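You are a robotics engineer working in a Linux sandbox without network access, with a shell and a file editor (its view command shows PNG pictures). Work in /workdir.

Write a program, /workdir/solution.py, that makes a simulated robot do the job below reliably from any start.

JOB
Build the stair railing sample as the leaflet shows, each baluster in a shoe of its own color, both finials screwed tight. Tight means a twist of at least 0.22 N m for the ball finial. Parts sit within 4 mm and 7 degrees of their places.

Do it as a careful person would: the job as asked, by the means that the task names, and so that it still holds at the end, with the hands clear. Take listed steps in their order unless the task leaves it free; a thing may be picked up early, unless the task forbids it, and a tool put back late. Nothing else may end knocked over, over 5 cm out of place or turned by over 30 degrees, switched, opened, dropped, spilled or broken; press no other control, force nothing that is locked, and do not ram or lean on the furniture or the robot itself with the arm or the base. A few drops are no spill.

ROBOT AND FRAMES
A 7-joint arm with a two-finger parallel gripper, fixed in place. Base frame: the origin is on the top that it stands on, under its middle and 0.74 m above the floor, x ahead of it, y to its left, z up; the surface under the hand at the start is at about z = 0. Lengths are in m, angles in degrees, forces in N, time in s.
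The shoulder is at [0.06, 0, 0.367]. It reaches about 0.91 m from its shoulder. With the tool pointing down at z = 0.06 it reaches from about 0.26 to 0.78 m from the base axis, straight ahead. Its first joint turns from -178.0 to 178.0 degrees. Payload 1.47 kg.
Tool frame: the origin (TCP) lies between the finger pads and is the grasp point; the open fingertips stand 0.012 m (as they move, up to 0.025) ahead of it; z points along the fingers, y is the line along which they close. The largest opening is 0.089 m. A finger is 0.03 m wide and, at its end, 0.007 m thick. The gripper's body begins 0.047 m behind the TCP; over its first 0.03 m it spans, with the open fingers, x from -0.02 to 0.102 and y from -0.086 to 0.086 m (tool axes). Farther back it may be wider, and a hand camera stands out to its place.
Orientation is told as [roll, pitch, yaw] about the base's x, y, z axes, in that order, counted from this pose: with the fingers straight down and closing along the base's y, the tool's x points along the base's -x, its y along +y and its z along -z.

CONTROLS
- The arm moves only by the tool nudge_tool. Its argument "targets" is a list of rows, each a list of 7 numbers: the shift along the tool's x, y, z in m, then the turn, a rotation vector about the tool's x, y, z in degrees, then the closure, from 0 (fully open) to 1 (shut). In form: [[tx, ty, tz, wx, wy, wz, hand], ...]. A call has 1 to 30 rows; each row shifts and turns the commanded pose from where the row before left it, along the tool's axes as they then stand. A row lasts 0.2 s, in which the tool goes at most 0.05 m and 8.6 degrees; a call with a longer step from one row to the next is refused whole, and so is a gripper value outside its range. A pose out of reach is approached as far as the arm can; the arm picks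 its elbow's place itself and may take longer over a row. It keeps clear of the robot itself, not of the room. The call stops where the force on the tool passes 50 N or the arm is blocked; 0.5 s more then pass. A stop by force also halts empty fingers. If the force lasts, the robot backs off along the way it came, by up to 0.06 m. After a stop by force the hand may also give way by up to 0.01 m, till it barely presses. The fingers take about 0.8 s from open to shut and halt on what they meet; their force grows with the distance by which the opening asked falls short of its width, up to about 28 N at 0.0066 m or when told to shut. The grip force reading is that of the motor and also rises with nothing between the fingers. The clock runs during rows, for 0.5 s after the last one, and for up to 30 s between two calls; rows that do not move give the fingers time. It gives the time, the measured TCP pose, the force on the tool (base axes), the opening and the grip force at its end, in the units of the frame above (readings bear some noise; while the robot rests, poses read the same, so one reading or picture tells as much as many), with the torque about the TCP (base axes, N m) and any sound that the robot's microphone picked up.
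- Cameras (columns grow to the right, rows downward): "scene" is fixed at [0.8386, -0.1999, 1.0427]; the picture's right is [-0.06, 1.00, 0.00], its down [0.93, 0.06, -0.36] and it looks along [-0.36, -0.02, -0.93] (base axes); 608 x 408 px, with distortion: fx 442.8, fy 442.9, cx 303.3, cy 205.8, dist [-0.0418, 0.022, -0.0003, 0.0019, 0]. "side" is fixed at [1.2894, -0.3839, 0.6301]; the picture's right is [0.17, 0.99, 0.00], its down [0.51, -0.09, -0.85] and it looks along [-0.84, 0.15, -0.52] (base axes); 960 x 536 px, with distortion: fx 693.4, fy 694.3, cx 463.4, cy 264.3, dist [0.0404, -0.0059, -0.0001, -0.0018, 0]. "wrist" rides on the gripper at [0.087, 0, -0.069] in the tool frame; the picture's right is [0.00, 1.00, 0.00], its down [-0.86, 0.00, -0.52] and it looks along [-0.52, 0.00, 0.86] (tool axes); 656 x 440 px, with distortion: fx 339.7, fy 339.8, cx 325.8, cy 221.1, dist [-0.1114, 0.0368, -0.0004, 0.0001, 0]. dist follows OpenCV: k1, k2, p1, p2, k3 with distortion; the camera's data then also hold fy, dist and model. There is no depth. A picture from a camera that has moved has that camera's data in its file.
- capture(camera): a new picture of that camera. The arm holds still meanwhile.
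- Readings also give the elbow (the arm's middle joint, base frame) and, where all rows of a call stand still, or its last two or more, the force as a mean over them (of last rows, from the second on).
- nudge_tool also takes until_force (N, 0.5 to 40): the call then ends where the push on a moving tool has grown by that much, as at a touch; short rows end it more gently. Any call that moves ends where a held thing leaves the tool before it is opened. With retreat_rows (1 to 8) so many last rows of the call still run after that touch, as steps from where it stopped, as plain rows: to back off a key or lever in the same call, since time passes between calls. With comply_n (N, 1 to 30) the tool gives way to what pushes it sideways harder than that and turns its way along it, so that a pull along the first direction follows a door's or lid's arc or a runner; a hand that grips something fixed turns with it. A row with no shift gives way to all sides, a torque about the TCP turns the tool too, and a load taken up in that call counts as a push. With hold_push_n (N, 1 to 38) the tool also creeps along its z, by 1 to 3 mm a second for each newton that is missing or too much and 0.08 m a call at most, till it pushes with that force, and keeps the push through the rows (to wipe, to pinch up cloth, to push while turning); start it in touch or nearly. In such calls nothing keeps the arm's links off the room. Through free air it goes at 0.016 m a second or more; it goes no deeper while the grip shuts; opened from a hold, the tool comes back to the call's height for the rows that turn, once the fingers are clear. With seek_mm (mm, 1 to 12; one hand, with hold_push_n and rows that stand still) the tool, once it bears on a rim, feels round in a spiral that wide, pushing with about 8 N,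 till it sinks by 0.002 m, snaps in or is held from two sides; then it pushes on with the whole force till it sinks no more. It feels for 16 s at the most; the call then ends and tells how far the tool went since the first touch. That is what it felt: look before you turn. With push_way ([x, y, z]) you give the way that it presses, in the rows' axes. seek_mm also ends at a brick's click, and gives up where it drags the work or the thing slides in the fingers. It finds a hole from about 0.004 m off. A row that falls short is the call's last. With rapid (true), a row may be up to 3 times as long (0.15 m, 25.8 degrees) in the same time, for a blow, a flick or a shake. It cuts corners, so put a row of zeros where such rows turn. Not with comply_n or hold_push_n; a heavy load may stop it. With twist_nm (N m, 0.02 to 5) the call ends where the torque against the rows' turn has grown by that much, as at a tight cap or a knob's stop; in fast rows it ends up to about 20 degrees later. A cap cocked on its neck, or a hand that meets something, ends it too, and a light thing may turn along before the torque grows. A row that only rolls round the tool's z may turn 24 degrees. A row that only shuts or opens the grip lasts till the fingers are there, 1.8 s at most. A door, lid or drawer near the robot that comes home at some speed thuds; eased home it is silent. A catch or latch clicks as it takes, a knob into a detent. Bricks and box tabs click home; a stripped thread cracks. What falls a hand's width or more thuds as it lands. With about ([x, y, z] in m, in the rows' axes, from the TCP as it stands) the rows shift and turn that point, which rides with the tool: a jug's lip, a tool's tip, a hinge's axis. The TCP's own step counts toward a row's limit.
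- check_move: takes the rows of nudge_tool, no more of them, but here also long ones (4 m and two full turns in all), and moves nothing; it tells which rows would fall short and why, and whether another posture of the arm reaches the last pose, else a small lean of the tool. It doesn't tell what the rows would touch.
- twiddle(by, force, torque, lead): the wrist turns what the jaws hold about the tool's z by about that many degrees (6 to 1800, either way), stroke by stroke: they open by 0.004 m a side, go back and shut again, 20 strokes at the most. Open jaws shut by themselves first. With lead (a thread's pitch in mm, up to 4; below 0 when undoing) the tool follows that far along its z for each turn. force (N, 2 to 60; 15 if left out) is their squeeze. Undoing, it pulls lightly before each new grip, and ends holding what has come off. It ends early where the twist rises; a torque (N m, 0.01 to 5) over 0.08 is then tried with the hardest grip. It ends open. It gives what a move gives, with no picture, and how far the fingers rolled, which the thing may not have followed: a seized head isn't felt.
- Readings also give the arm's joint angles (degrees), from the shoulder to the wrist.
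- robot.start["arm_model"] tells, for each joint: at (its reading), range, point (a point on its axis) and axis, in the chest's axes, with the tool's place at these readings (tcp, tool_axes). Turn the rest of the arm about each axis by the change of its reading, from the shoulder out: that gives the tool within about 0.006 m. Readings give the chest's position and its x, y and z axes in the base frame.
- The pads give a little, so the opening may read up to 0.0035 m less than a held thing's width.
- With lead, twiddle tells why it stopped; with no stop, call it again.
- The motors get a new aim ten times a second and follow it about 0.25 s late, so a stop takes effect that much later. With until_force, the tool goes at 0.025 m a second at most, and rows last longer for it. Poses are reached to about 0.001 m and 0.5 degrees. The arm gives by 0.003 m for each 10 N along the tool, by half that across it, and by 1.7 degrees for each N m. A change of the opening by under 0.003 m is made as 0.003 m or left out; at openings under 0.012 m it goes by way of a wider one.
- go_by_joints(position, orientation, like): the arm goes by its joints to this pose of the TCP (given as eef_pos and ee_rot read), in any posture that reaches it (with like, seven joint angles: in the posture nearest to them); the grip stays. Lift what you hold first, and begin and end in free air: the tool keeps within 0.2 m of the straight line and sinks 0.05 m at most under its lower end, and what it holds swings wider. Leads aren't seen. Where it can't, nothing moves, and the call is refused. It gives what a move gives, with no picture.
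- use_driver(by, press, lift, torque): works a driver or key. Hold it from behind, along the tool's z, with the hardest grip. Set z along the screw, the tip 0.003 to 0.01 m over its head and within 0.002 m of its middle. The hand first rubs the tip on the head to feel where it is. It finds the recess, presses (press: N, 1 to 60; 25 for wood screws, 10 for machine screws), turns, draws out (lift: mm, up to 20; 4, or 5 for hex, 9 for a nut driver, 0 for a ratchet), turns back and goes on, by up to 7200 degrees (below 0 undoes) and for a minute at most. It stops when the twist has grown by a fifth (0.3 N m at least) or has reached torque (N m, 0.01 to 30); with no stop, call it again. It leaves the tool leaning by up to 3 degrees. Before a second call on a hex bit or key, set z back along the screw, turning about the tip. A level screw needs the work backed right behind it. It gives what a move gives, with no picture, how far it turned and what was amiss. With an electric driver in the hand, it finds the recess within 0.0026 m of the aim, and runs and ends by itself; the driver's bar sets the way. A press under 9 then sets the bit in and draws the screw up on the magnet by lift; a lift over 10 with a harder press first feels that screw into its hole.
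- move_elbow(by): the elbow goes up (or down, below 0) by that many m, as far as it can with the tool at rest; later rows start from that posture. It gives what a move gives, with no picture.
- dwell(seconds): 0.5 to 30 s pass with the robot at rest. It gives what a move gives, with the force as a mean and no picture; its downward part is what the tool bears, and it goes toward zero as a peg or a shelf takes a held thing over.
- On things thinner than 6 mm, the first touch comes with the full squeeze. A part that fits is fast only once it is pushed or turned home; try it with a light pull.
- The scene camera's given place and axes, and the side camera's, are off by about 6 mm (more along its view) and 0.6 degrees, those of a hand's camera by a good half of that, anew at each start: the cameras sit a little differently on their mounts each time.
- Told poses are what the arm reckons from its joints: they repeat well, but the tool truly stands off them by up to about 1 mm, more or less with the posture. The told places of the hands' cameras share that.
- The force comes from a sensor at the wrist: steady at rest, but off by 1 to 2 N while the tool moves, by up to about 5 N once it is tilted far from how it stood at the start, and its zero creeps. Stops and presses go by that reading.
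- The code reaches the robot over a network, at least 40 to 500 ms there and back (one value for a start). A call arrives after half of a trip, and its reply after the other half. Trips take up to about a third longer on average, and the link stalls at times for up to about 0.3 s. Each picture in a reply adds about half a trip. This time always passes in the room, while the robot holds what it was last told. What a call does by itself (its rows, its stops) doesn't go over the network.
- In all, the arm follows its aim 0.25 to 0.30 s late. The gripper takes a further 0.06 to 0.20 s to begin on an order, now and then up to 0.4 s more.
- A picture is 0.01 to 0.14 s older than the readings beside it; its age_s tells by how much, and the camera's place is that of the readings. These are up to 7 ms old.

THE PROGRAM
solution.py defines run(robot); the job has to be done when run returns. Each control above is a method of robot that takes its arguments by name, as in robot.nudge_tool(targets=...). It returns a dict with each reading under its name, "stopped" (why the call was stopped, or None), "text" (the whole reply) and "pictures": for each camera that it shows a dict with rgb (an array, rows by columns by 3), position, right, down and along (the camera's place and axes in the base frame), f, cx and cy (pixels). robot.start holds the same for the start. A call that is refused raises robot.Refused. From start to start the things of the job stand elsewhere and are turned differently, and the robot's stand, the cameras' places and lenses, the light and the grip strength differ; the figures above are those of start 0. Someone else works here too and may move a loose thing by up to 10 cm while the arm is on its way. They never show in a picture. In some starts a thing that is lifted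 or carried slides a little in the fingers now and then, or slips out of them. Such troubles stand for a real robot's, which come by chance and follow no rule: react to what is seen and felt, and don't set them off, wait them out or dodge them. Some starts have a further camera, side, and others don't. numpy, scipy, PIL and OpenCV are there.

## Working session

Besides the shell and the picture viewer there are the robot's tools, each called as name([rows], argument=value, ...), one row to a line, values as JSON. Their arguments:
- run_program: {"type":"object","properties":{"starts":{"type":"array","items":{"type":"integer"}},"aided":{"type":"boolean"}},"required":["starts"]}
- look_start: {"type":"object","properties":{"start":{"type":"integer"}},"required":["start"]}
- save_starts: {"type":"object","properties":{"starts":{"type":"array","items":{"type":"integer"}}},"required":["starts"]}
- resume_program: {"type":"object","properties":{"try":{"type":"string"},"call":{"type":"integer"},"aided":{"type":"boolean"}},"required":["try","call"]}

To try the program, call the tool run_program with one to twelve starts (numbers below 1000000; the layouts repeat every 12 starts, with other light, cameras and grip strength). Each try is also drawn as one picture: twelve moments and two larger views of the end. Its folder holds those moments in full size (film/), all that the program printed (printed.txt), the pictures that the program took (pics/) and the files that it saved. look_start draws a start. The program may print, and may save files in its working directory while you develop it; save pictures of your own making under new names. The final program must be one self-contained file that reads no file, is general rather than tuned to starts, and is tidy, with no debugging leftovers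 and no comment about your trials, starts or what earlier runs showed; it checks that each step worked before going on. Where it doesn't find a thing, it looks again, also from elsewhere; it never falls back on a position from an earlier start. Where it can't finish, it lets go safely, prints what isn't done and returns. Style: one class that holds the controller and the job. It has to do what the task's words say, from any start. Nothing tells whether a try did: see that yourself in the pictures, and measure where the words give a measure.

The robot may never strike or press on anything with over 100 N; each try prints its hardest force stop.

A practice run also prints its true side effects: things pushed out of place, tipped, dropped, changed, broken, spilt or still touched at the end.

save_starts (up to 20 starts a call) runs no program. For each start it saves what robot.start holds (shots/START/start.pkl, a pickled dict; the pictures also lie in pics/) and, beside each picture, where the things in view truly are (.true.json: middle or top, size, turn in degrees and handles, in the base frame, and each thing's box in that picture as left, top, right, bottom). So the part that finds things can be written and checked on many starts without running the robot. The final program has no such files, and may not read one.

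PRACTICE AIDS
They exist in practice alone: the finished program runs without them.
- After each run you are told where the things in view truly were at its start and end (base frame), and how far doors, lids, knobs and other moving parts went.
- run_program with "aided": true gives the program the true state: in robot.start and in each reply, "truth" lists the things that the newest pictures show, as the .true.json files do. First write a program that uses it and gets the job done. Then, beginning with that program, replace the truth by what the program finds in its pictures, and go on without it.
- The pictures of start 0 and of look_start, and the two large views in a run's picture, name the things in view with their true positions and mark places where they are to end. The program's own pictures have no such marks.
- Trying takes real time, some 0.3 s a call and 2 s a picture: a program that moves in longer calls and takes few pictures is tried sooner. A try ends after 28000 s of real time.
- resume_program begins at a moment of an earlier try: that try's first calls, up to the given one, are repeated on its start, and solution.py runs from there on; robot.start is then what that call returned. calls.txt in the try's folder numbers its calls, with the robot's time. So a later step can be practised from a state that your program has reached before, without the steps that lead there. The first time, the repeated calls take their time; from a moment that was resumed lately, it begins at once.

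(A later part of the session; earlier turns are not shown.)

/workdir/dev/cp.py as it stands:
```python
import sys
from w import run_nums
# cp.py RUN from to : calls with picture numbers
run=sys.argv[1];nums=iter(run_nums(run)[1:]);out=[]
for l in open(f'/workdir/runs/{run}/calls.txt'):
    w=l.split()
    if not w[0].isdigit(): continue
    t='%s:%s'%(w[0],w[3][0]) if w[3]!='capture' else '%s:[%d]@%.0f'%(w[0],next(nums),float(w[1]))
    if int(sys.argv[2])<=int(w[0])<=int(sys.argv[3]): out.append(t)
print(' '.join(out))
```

View /workdir/runs/041_start91/film.png

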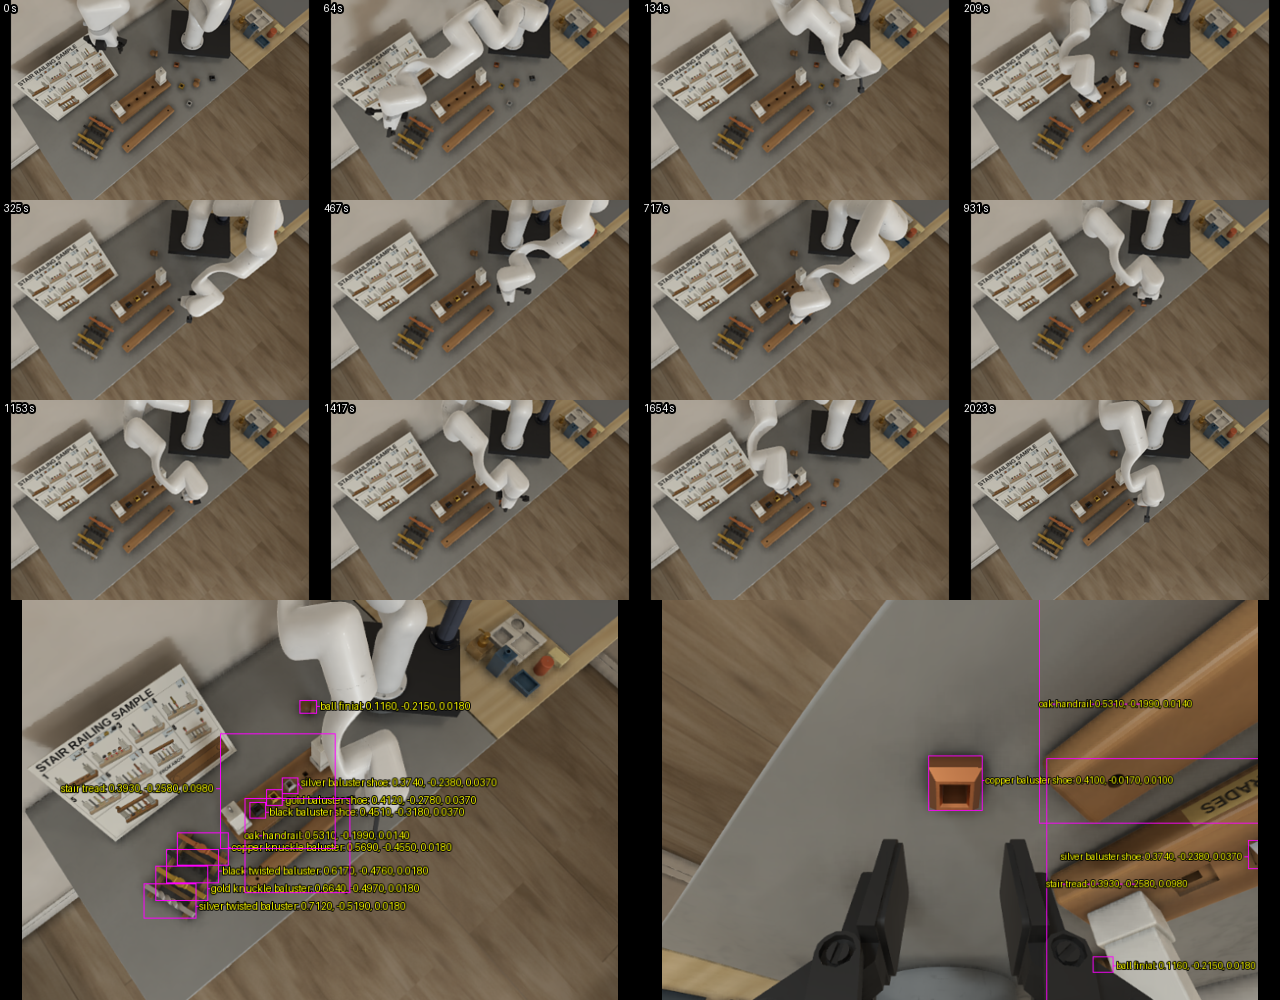

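```bash
cd /workdir/dev; ls ../runs/041_start91 ../runs/041_start91/film; cat ../runs/041_start91/printed.txt | head -20; python3 cp.py 041_start91 180 700; cat dbg.py; cat w.py
```

```text
../runs/041_start91:
calls.txt
film
film.png
pics
printed.txt
solution.py

../runs/041_start91/film:
00_0s.png
01_64s.png
02_134s.png
03_209s.png
04_325s.png
05_467s.png
06_717s.png
07_931s.png
08_1153s.png
09_1417s.png
10_1654s.png
11_2023s.png
Trouble: the arm was stopped on its way.
Trouble: the arm was stopped while lifting the copper shoe.
Trouble: the arm fell short.
Trouble: there is no grip on the copper shoe.
Trouble: the arm was stopped while lifting the copper shoe.
Trouble: the arm was stopped.
Trouble: the hand met something on its way to the copper shoe.
Trouble: there is no grip on the copper shoe.
Trouble: the arm fell short.
Trouble: the arm was stopped.
Not done: the copper shoe is not built in; the black bar is not built in; the gold bar is not built in; the silver bar is not built in; the copper bar is not built in; the rail is not built in; the first finial is not built in; the second finial is not built in.
180:g 181:g 182:g 183:g 184:n 185:n 186:[214]@298 187:n 188:n 189:n 190:n 191:n 192:[220]@306 193:n 194:[223]@308 195:n 196:n 197:g 198:n 199:n 200:g 201:n 202:n 203:n 204:n 205:[234]@324 206:n 207:n 208:n 209:[239]@328 210:n 211:n 212:n 213:[243]@332 214:n 215:n 216:n 217:n 218:g 219:n 220:n 221:[252]@343 222:n 223:n 224:n 225:n 226:n 227:n 228:[259]@351 229:n 230:[261]@354 231:n 232:n 233:n 234:g 235:n 236:[268]@363 237:g 238:g 239:n 240:[272]@368 241:g 242:g 243:n 244:[277]@396 245:g 246:g 247:n 248:[281]@402 249:g 250:g 251:n 252:[286]@424 253:g 254:g 255:n 256:[290]@431 257:n 258:g 259:n 260:n 261:[295]@440 262:n 263:n 264:n 265:n 266:n 267:n 268:[303]@448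 269:n 270:[305]@451 271:n 272:g 273:n 274:g 275:n 276:g 277:n 278:g 279:n 280:[315]@463 281:n 282:n 283:n 284:[320]@467 285:n 286:n 287:n 288:[324]@471 289:n 290:n 291:n 292:n 293:n 294:g 295:g 296:n 297:n 298:[334]@487 299:n 300:n 301:n 302:n 303:n 304:n 305:[342]@495 306:n 307:[344]@498 308:n 309:n 310:n 311:n 312:n 313:n 314:n 315:n 316:g 317:n 318:[355]@514 319:n 320:n 321:n 322:[359]@519 323:n 324:n 325:n 326:[364]@523 327:n 328:n 329:n 330:n 331:n 332:g 333:g 334:g 335:n 336:n 337:[375]@540 338:n 339:n 340:n 341:n 342:[380]@546 343:n 344:n 345:n 346:g 347:n 348:[387]@553 349:g 350:n 351:[390]@557 352:g 353:g 354:n 355:[395]@580 356:g 357:g 358:n 359:[399]@586 360:g 361:g 362:n 363:[404]@616 364:g 365:n 366:[407]@619 367:[408]@621 368:[409]@621 369:[410]@622 370:g 371:n 372:[413]@625 373:n 374:g 375:g 376:n 377:n 378:[419]@635 379:n 380:n 381:n 382:n 383:n 384:n 385:[426]@643 386:n 387:[429]@646 388:n 389:n 390:n 391:n 392:n 393:n 394:[436]@655 395:n 396:n 397:n 398:[440]@659 399:n 400:n 401:n 402:[444]@663 403:n 404:n 405:n 406:n 407:g 408:g 409:g 410:n 411:n 412:[454]@679 413:n 414:n 415:n 416:n 417:n 418:n 419:[462]@687 420:n 421:[464]@690 422:n 423:g 424:n 425:g 426:n 427:n 428:g 429:n 430:[473]@702 431:n 432:n 433:[476]@705 434:n 435:n 436:n 437:n 438:n 439:n 440:n 441:n 442:g 443:n 444:n 445:n 446:n 447:n 448:[492]@725 449:n 450:n 451:n 452:[496]@730 453:n 454:n 455:n 456:n 457:n 458:n 459:g 460:n 461:n 462:n 463:n 464:[508]@745 465:n 466:n 467:n 468:[512]@749 469:n 470:n 471:n 472:n 473:n 474:g 475:n 476:g 477:n 478:g 479:n 480:g 481:n 482:[527]@767 483:n 484:n 485:n 486:[531]@770 487:n 488:n 489:n 490:[535]@774 491:n 492:n 493:n 494:n 495:n 496:n 497:n 498:g 499:g 500:n 501:n 502:[547]@794 503:n 504:n 505:n 506:n 507:n 508:n 509:[555]@803 510:n 511:[557]@806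 512:n 513:g 514:n 515:g 516:n 517:n 518:g 519:n 520:[566]@817 521:n 522:n 523:n 524:[570]@821 525:n 526:n 527:n 528:[574]@825 529:n 530:n 531:n 532:n 533:g 534:g 535:n 536:n 537:[584]@841 538:n 539:n 540:n 541:n 542:n 543:n 544:[591]@849 545:n 546:[593]@852 547:n 548:n 549:n 550:g 551:n 552:g 553:n 554:g 555:n 556:g 557:n 558:n 559:n 560:n 561:[608]@871 562:n 563:n 564:n 565:[612]@875 566:n 567:n 568:n 569:[616]@879 570:n 571:n 572:n 573:n 574:n 575:g 576:n 577:n 578:[626]@892 579:n 580:n 581:n 582:n 583:n 584:n 585:[633]@901 586:n 587:[635]@904 588:n 589:n 590:n 591:n 592:n 593:[641]@912 594:n 595:n 596:n 597:[645]@916 598:n 599:n 600:[648]@919 601:n 602:n 603:n 604:n 605:g 606:n 607:n 608:[657]@933 609:n 610:n 611:n 612:n 613:n 614:n 615:[664]@942 616:n 617:[666]@945 618:n 619:n 620:n 621:n 622:[671]@952 623:n 624:n 625:n 626:[675]@956 627:n 628:n 629:n 630:[679]@960 631:n 632:n 633:n 634:n 635:n 636:n 637:n 638:g 639:n 640:n 641:[690]@976 642:n 643:n 644:n 645:n 646:n 647:n 648:[698]@984 649:n 650:[700]@987 651:n 652:n 653:n 654:g 655:n 656:[706]@995 657:n 658:n 659:n 660:[710]@999 661:n 662:n 663:n 664:[714]@1003 665:n 666:n 667:n 668:n 669:g 670:g 671:n 672:n 673:[723]@1020 674:n 675:n 676:n 677:n 678:[728]@1026 679:n 680:[730]@1029 681:n 682:n 683:n 684:g 685:n 686:[737]@1037 687:n 688:n 689:n 690:[741]@1041 691:n 692:n 693:n 694:[745]@1045 695:n 696:n 697:n 698:n 699:n 700:n
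import sys,time,pickle
sys.path.insert(0,'/workdir/dev')
from w import *
import sol
np.set_printoptions(precision=4,suppress=True,linewidth=200)
LOG=open('log.txt','w')
def say(*a):
    print(*[('%.2f'%x if isinstance(x,float) else (x*1000).round(1) if isinstance(x,np.ndarray) else x) for x in a],file=LOG,flush=True)
class Spy:
    """logs every call"""
    def __init__(s,r): s.r=r;s.start=r.start;s.Refused=r.Refused;s.n=0;s.truth=None;s.last=r.start
    def __getattr__(s,k):
        def f(**a):
            s.n+=1
            try: r=getattr(s.r,k)(**a)
            except Exception as e: say('  #%d %s REFUSED %s'%(s.n,k,e),{x:np.round(y,3).tolist() for x,y in a.items() if x!='targets'},'from',s.last['joint angles']);raise
            if r.get('truth'): s.truth=r['truth']
            o={x:y for x,y in a.items() if x not in('targets','position','orientation','like','camera')}
            if k!='capture' and k!='check_move':
                s.last=r
                say('  #%d %s t%.0f p%s r%s F%s M%s op%.4f %s %s'%(s.n,k[:3],r['time_s'],r['eef_pos'],r['ee_rot'],r['contact_force'],r['moment'],r['opening'],o or '',r.get('stopped') or ''))
                extra=[l for l in r['text'].split('\n') if not l.split(':')[0] in('time_s','eef_pos','ee_rot','contact_force','moment','opening','finger_force','joint angles','elbow','chest position','chest axes','mean force','stops so far',"joints allow a turn about the tool's z of")]
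                if k=='go_by_joints' and np.abs(np.subtract(a['like'],r['joint angles'])).max()>8: extra.append('POSTURE OFF %s'%np.subtract(r['joint angles'],a['like']).round(0))
                if extra: say('     TEXT',' | '.join(extra)[:500])
            return r
        return f
KEYS=('balks','bumps','reserved','things','placed','rest_stops','tread_start','held','hold','sighted','closure','width','mount','mount_doubt','cast','eye','cells','unseen','rng','tool','joints','opening')
class Dev(RailingBuilder):
    def __init__(s,robot):
        if 'wrist' not in robot.start.get('pictures',{}): robot.start['pictures']=robot.capture(camera='wrist')['pictures']
        s.log=[];s.offs={};s.snaps={};super().__init__(Spy(robot))
    def wrist_view(s,p):
        s.log.append(dict(p={**p,'rgb':cv2.imencode('.png',p['rgb'])[1]},tool=s.tool,opening=s.opening,things=dict(s.things),held=s.held,hold=s.hold,mount=s.mount,cast=s.cast,n=s.robot.n,joints=s.joints,truth=s.robot.truth))
        say('  pic',len(s.log)-1)
        return super().wrist_view(p)
    def capture(s):
        v=super().capture()
        th=dict(s.things)
        if s.held: th[s.held]=s.tool@s.hold
        for n,F in th.items():
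            key={'rail':'handrail','rest':'baluster rest','tread':'stair tread'}.get(n) or ('finial' if 'finial' in n else n.split()[0]+' shoe' if 'shoe' in n else n.split()[0]+' '+kind_of(n) if 'bar' in n else None)
            T=s.tr(key) if key else []
            if not T: continue
            c=carry(F,np.array([[0,0,{'shoe':.01,'rail':.014,'finial':.0235,'tread':.098,'rest':.006}.get(kind_of(n),0)]]))[0]
            t=min(T,key=lambda t:norm(c-t[0]));d=t[0]-c
            if n==s.held: say('  TRUEHOLD',n,s.tool[:3,:3].T@d,'tilt',t[2],'est %.0f'%np.degrees(np.arccos(min(F[2,2],1))),'yaw',t[1],'est %.0f'%heading(F))
            elif norm(d)>.004 and (len(T)>1 or 'finial' not in n or norm(d)<.02) and norm(d-s.offs.get(n,0))>.002: s.offs[n]=d;say('  OFF',n,d,'tilt',t[2])
        return v
    def trace(s,*a): say(*a,'#%d'%s.robot.n) if a[0]=='TROUBLE' else say('*',*a)
    def install(s,n): say('INSTALL',n,'call',s.robot.n,'cpu %.0f'%time.process_time());s.snap();super().install(n);n==s.stop_after and next(iter(()))
    stop_after=''
    def snap(s): s.snaps[s.robot.n]=pickle.dumps({k:getattr(s,k) for k in KEYS});pickle.dump(s.snaps,open('snaps.pkl','wb'))
    def restore(s,run,n):
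        for k,v in pickle.loads(pickle.load(open(f'/workdir/runs/{run}/snaps.pkl','rb'))[n]).items(): setattr(s,k,v)
        s.robot.n=n
    def dump(s):
        for k in range(0,len(s.log),40): pickle.dump(s.log[k:k+40],open('log_%02d.pkl'%(k//40),'wb'))
    def cheat(s,lay):
        W=world_from_truth(layout(lay),1);W['first finial'],W['second finial']=W.pop('left finial'),W.pop('right finial');s.things=W
        T=W['tread'];V=[];pts=carry(T,grid(np.linspace(-.17,.17,12),[-.05,0,.05],[.031]))
        for k in range(4): V.append(s.look(pts,np.ones(len(pts)),.24,['tread'],V))
        T,M=fit(V,'tread',T,T,ON_TOP,s.screens('tread'),[.004]*3+[.008]*3,(10,7,5,3,2,1.5,1.5));s.things['tread']=T
        s.mount,s.mount_doubt,s.cast=M,.002,np.median([v.cast for v in V],0);s.eye=s.eye@M
    def save_state(s,name): pickle.dump({k:getattr(s,k) for k in('things','placed','held','hold','closure','mount','mount_doubt','cast','eye')},open(f'/workdir/dev/state_{name}.pkl','wb'));say('STATE',name,'at call',s.robot.n)
    def load_state(s,name):
        for k,v in pickle.load(open(f'/workdir/dev/state_{name}.pkl','rb')).items(): setattr(s,k,v)
    def tr(b,key): return [(t['centre'],t['yaw'],t.get('tilt')) for t in b.robot.truth or [] if all(k in t['name'] for k in key.split())]

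class Faulty(Dev):
    """drops things on the way"""
    chance={'shoe':.6,'finial':.3,'rail':.8,'twisted':.0,'knuckle':.0}
    def __init__(s,robot):
        s.left=None;s.dropped={};super().__init__(robot);s.frng=np.random.default_rng(int(abs(robot.start['pictures']['wrist']['f'])*1000))
    def take(s,name,grip,posture):
        s.left=None;super().take(name,grip,posture)
        if s.dropped.get(name,0)<1 and s.frng.random()<s.chance[kind_of(name)]: s.left=s.frng.uniform(0,.35)
    def nudge(s,rows,**o):
        if s.held and s.left is not None and not o and s.closure==1:
            for k,row in enumerate(rows):
                s.left-=norm(row[:3])
                if s.left<0:
                    s.left=None;s.dropped[s.held]=s.dropped.get(s.held,0)+1;c=1-(s.opening+.012)/FULL_OPENING
                    s.note(s.robot.nudge_tool(targets=[[*map(float,r),1. if i<k-1 else c] for i,r in enumerate(rows[:k+3])]))
                    say('INJECT',s.held,s.tool[:3,3]);super().nudge([STILL]);s.after=s.held
                    return 'the held thing left the tool'
        return super().nudge(rows,**o)
from common import *
from sol import *
def world_from_truth(ts, extra=None):
    W={'stand':np.eye(4)};k=0
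    for t in ts:
        n=t['name'];c=t['centre'];F=shift(c[0],c[1],0)@turn(2,t['yaw']);col=n.split()[0]
        if n=='stair tread': W['tread']=F;W['table']=F@shift(0,.07,0)
        elif 'shoe' in n: W[col+' shoe']=shift(z=c[2]-.01)@F
        elif n=='baluster rest': W['rest']=F
        elif 'baluster' in n: W[col+' bar']=shift(z=c[2])@F@turn(0,t['tilt'])
        elif 'handrail' in n: W['rail']=shift(z=c[2]-.014)@F
        elif 'finial' in n: W[('left','right')[k]+' finial']=shift(z=c[2])@F@turn(1,-t['tilt'])@shift(z=-.0235);k+=1
        elif 'leaflet' in n: W['leaflet']=F
    if extra:
        if 'rest' not in W:
            a,b=W['copper bar'][:3,3],W['silver bar'][:3,3];W['rest']=shift(*((a+b)/2)[:2])@turn(2,np.degrees(np.arctan2(*(a-b)[1::-1])))
        if 'leaflet' not in W: W['leaflet']=W['tread']@shift(-.3,.285,0)
    return W
def draw(view,name,frame,im,zoom=1,col=(0,255,0),solids=None):
    sh=SHAPES[kind_of(name)];eye=carry(inv(frame),view.camera[None,:3,3])[0]
    s=outline(sh.edges,eye)[0];P=sh.edges[s,0];P=P[~self_hidden(sh,eye,P)];P=carry(frame,P)
    if solids is not None: P=P[~hidden(view.camera[:3,3],P,solids)]
    uv=project(view,P);uv=uv[read(view.open,uv)>0]
    for p in ((uv+.5)*zoom-.5).round().astype(int): cv2.circle(im,tuple(p.tolist()),1 if zoom>2 else 0,col,-1)
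def handblock(T,op,m=.005):
    h=hand_spheres(op);return np.c_[carry(T,h[:,:3]),h[:,3]+m]
def armblock(q):
    L=forward(q)[1];return np.array([[*carry(L[int(l)],np.array([[x,y,z]]))[0],r] for l,x,y,z,r in ARM])
def zoomed(rgb,z): return cv2.resize(gam(rgb,.75),None,fx=z,fy=z,interpolation=cv2.INTER_CUBIC)
def flat_about(F,name): return pose(None,carry(F,SOLIDS[kind_of(name)][:1,:3])[0])
FLAT=np.array([.004,.004,0,0,0,.05])
def tool_of(r): return pose(Rotation.from_euler('xyz',r['ee_rot'],degrees=True).as_matrix()@DOWN[:3,:3],r['eef_pos'])
def start_view(d,cam):
    b=handblock(tool_of(d),.0887)
    if cam!='wrist': b=np.vstack([b,armblock(np.radians(d['joint angles'])),thing_spheres('stand',np.eye(4))])
    return make_view(d['pictures'][cam],b)
def err(n,F,G):
    k=kind_of(n);S=SYMMETRIES.get(k,turn(2,[0,180]) if k!='leaflet' else turn(2,[0]))
    return norm((middle_of(n,F)-middle_of(n,G))[:2,3])*1000,min(gap(F@s,G)[1] for s in S)
class Log(list):
    def __getitem__(s,k):
        if isinstance(k,slice): return [s[i] for i in range(len(s))[k]]
        l=dict(list.__getitem__(s,k))
        if l['p']['rgb'].ndim<3: l['p']={**l['p'],'rgb':cv2.imdecode(l['p']['rgb'],1)}
        return l
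def getlog(run):
    import glob
    return Log(sum([pickle.load(open(f,'rb')) for f in sorted(glob.glob(f'/workdir/runs/{run}/log*.pkl'))],[]))
def offline(run,k=None,call=None):
    import types
    s=int(run.split('start')[1]);L=getlog(run);b=RailingBuilder(types.SimpleNamespace(start=load(s%12)))
    if len(L):
        l=L[k if k is not None else max(i for i,x in enumerate(L) if x['n']<=call)]
        b.things,b.held,b.hold,b.mount,b.cast,b.mount_doubt=dict(l['things']),l['held'],l['hold'],l['mount'],l['cast'],.002
        b.tool,b.joints,b.opening=l['tool'],l['joints'],l['opening'];b.view=b.wrist_view(l['p']);b.eye=b.eye@b.mount
    if call is not None:
        for a,v in pickle.loads(pickle.load(open(f'/workdir/runs/{run}/snaps.pkl','rb'))[call]).items(): setattr(b,a,v)
    b.trace=lambda *a:print(*[np.round(x,3) if not isinstance(x,str) and x is not None else x for x in a])
    return b,L
def plan_picture(things,size=520):
    im=np.full((350,size,3),255,np.uint8);Fi=inv(things['table'])
    px=lambda P:np.int32(np.c_[260+carry(Fi,P)[:,0]*420,170-carry(Fi,P)[:,1]*420])
    cv2.polylines(im,[px(carry(things['table'],np.array([[-.6,-.35,0],[.6,-.35,0],[.6,.35,0],[-.6,.35,0]])))],True,(200,200,200))
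    for n,F in sorted(things.items(),key=lambda x:x[1][2,3]):
        if n=='table': continue
        col=(0,0,0) if 'black' in n else (220,180,0) if 'gold' in n else (150,150,170) if 'silver' in n else (220,90,30) if 'copper' in n else (0,0,255) if n=='stand' else (170,130,90)
        for bx in SOLIDS[kind_of(n)][:1 if n=='leaflet' else 9]:
            h=cv2.convexHull(px(carry(F,bx[:3]+grid(*[[-1,1]]*3)*bx[3:6])))
            cv2.polylines(im,[h],True,col) if n in('stand','leaflet','tread') else cv2.fillConvexPoly(im,h,col)
    c=tuple(px(SHOULDER[None])[0].tolist());cv2.circle(im,c,int(.70*420),(0,200,255),1)
    return im
np.set_printoptions(precision=3,suppress=True,linewidth=200)
def run_pic(run,num):
    p=json.load(open(f'/workdir/runs/{run}/pics/{num:03d}_wrist.json'));p['rgb']=np.ascontiguousarray(cv2.imread(f'/workdir/runs/{run}/pics/{num:03d}_wrist.png')[...,::-1]);return p
def run_nums(run):
    import glob
    return sorted(int(f.split('/')[-1].split('_')[0]) for f in glob.glob(f'/workdir/runs/{run}/pics/*_wrist.png'))
def plain(run,calib=slice(4,8)):
    """builder for an unaided run without log: things from the layout, mount from the calibration pictures"""
    import types
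    s=int(run.split('start')[1]);b=RailingBuilder(types.SimpleNamespace(start=load(s%12)))
    W=world_from_truth(layout(s),1);W['first finial'],W['second finial']=W.pop('left finial'),W.pop('right finial');b.things=W
    eye=inv(b.tool)@make_view(run_pic(run,0),handblock(b.tool,.08)).camera
    def view(num,op=.0887):
        p=run_pic(run,num);cam=pose(np.array([p['right'],p['down'],p['along']]).T,p['position']);b.tool,b.opening=cam@inv(eye),op
        b.view=b.wrist_view(p);return b.view
    b.vw=view;b.trace=lambda *a:print(*[np.round(x,3) if not isinstance(x,str) and x is not None else x for x in a])
    it=iter(run_nums(run)[calib]);b.look=lambda *a,**k:view(next(it));b.calibrate();del b.look
    return b
```

```bash
cd /workdir/dev; cat mont.py; python3 mont.py 041_start91 252 259 261 268 295 303 305 315 320 324 334 342 344 355 359 364 375 380 387 419
```

```text
from w import *
import sys,glob
# mont.py RUN num...  (montage of the run's pictures)
run=sys.argv[1];ims=[]
for a in sys.argv[2:]:
    f=glob.glob(f'/workdir/runs/{run}/pics/{int(a):03d}_wrist.png')[0];im=cv2.resize(gam(cv2.imread(f)[...,::-1],.75),(492,330),interpolation=cv2.INTER_AREA);im=np.ascontiguousarray(im);cv2.putText(im,a,(5,20),0,.7,(255,255,0),2);ims.append(im)
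while len(ims)%3 and len(ims)>3: ims.append(ims[0]*0)
save('a.png',np.vstack([np.hstack(ims[i:i+3]) for i in range(0,len(ims),3)]))
```

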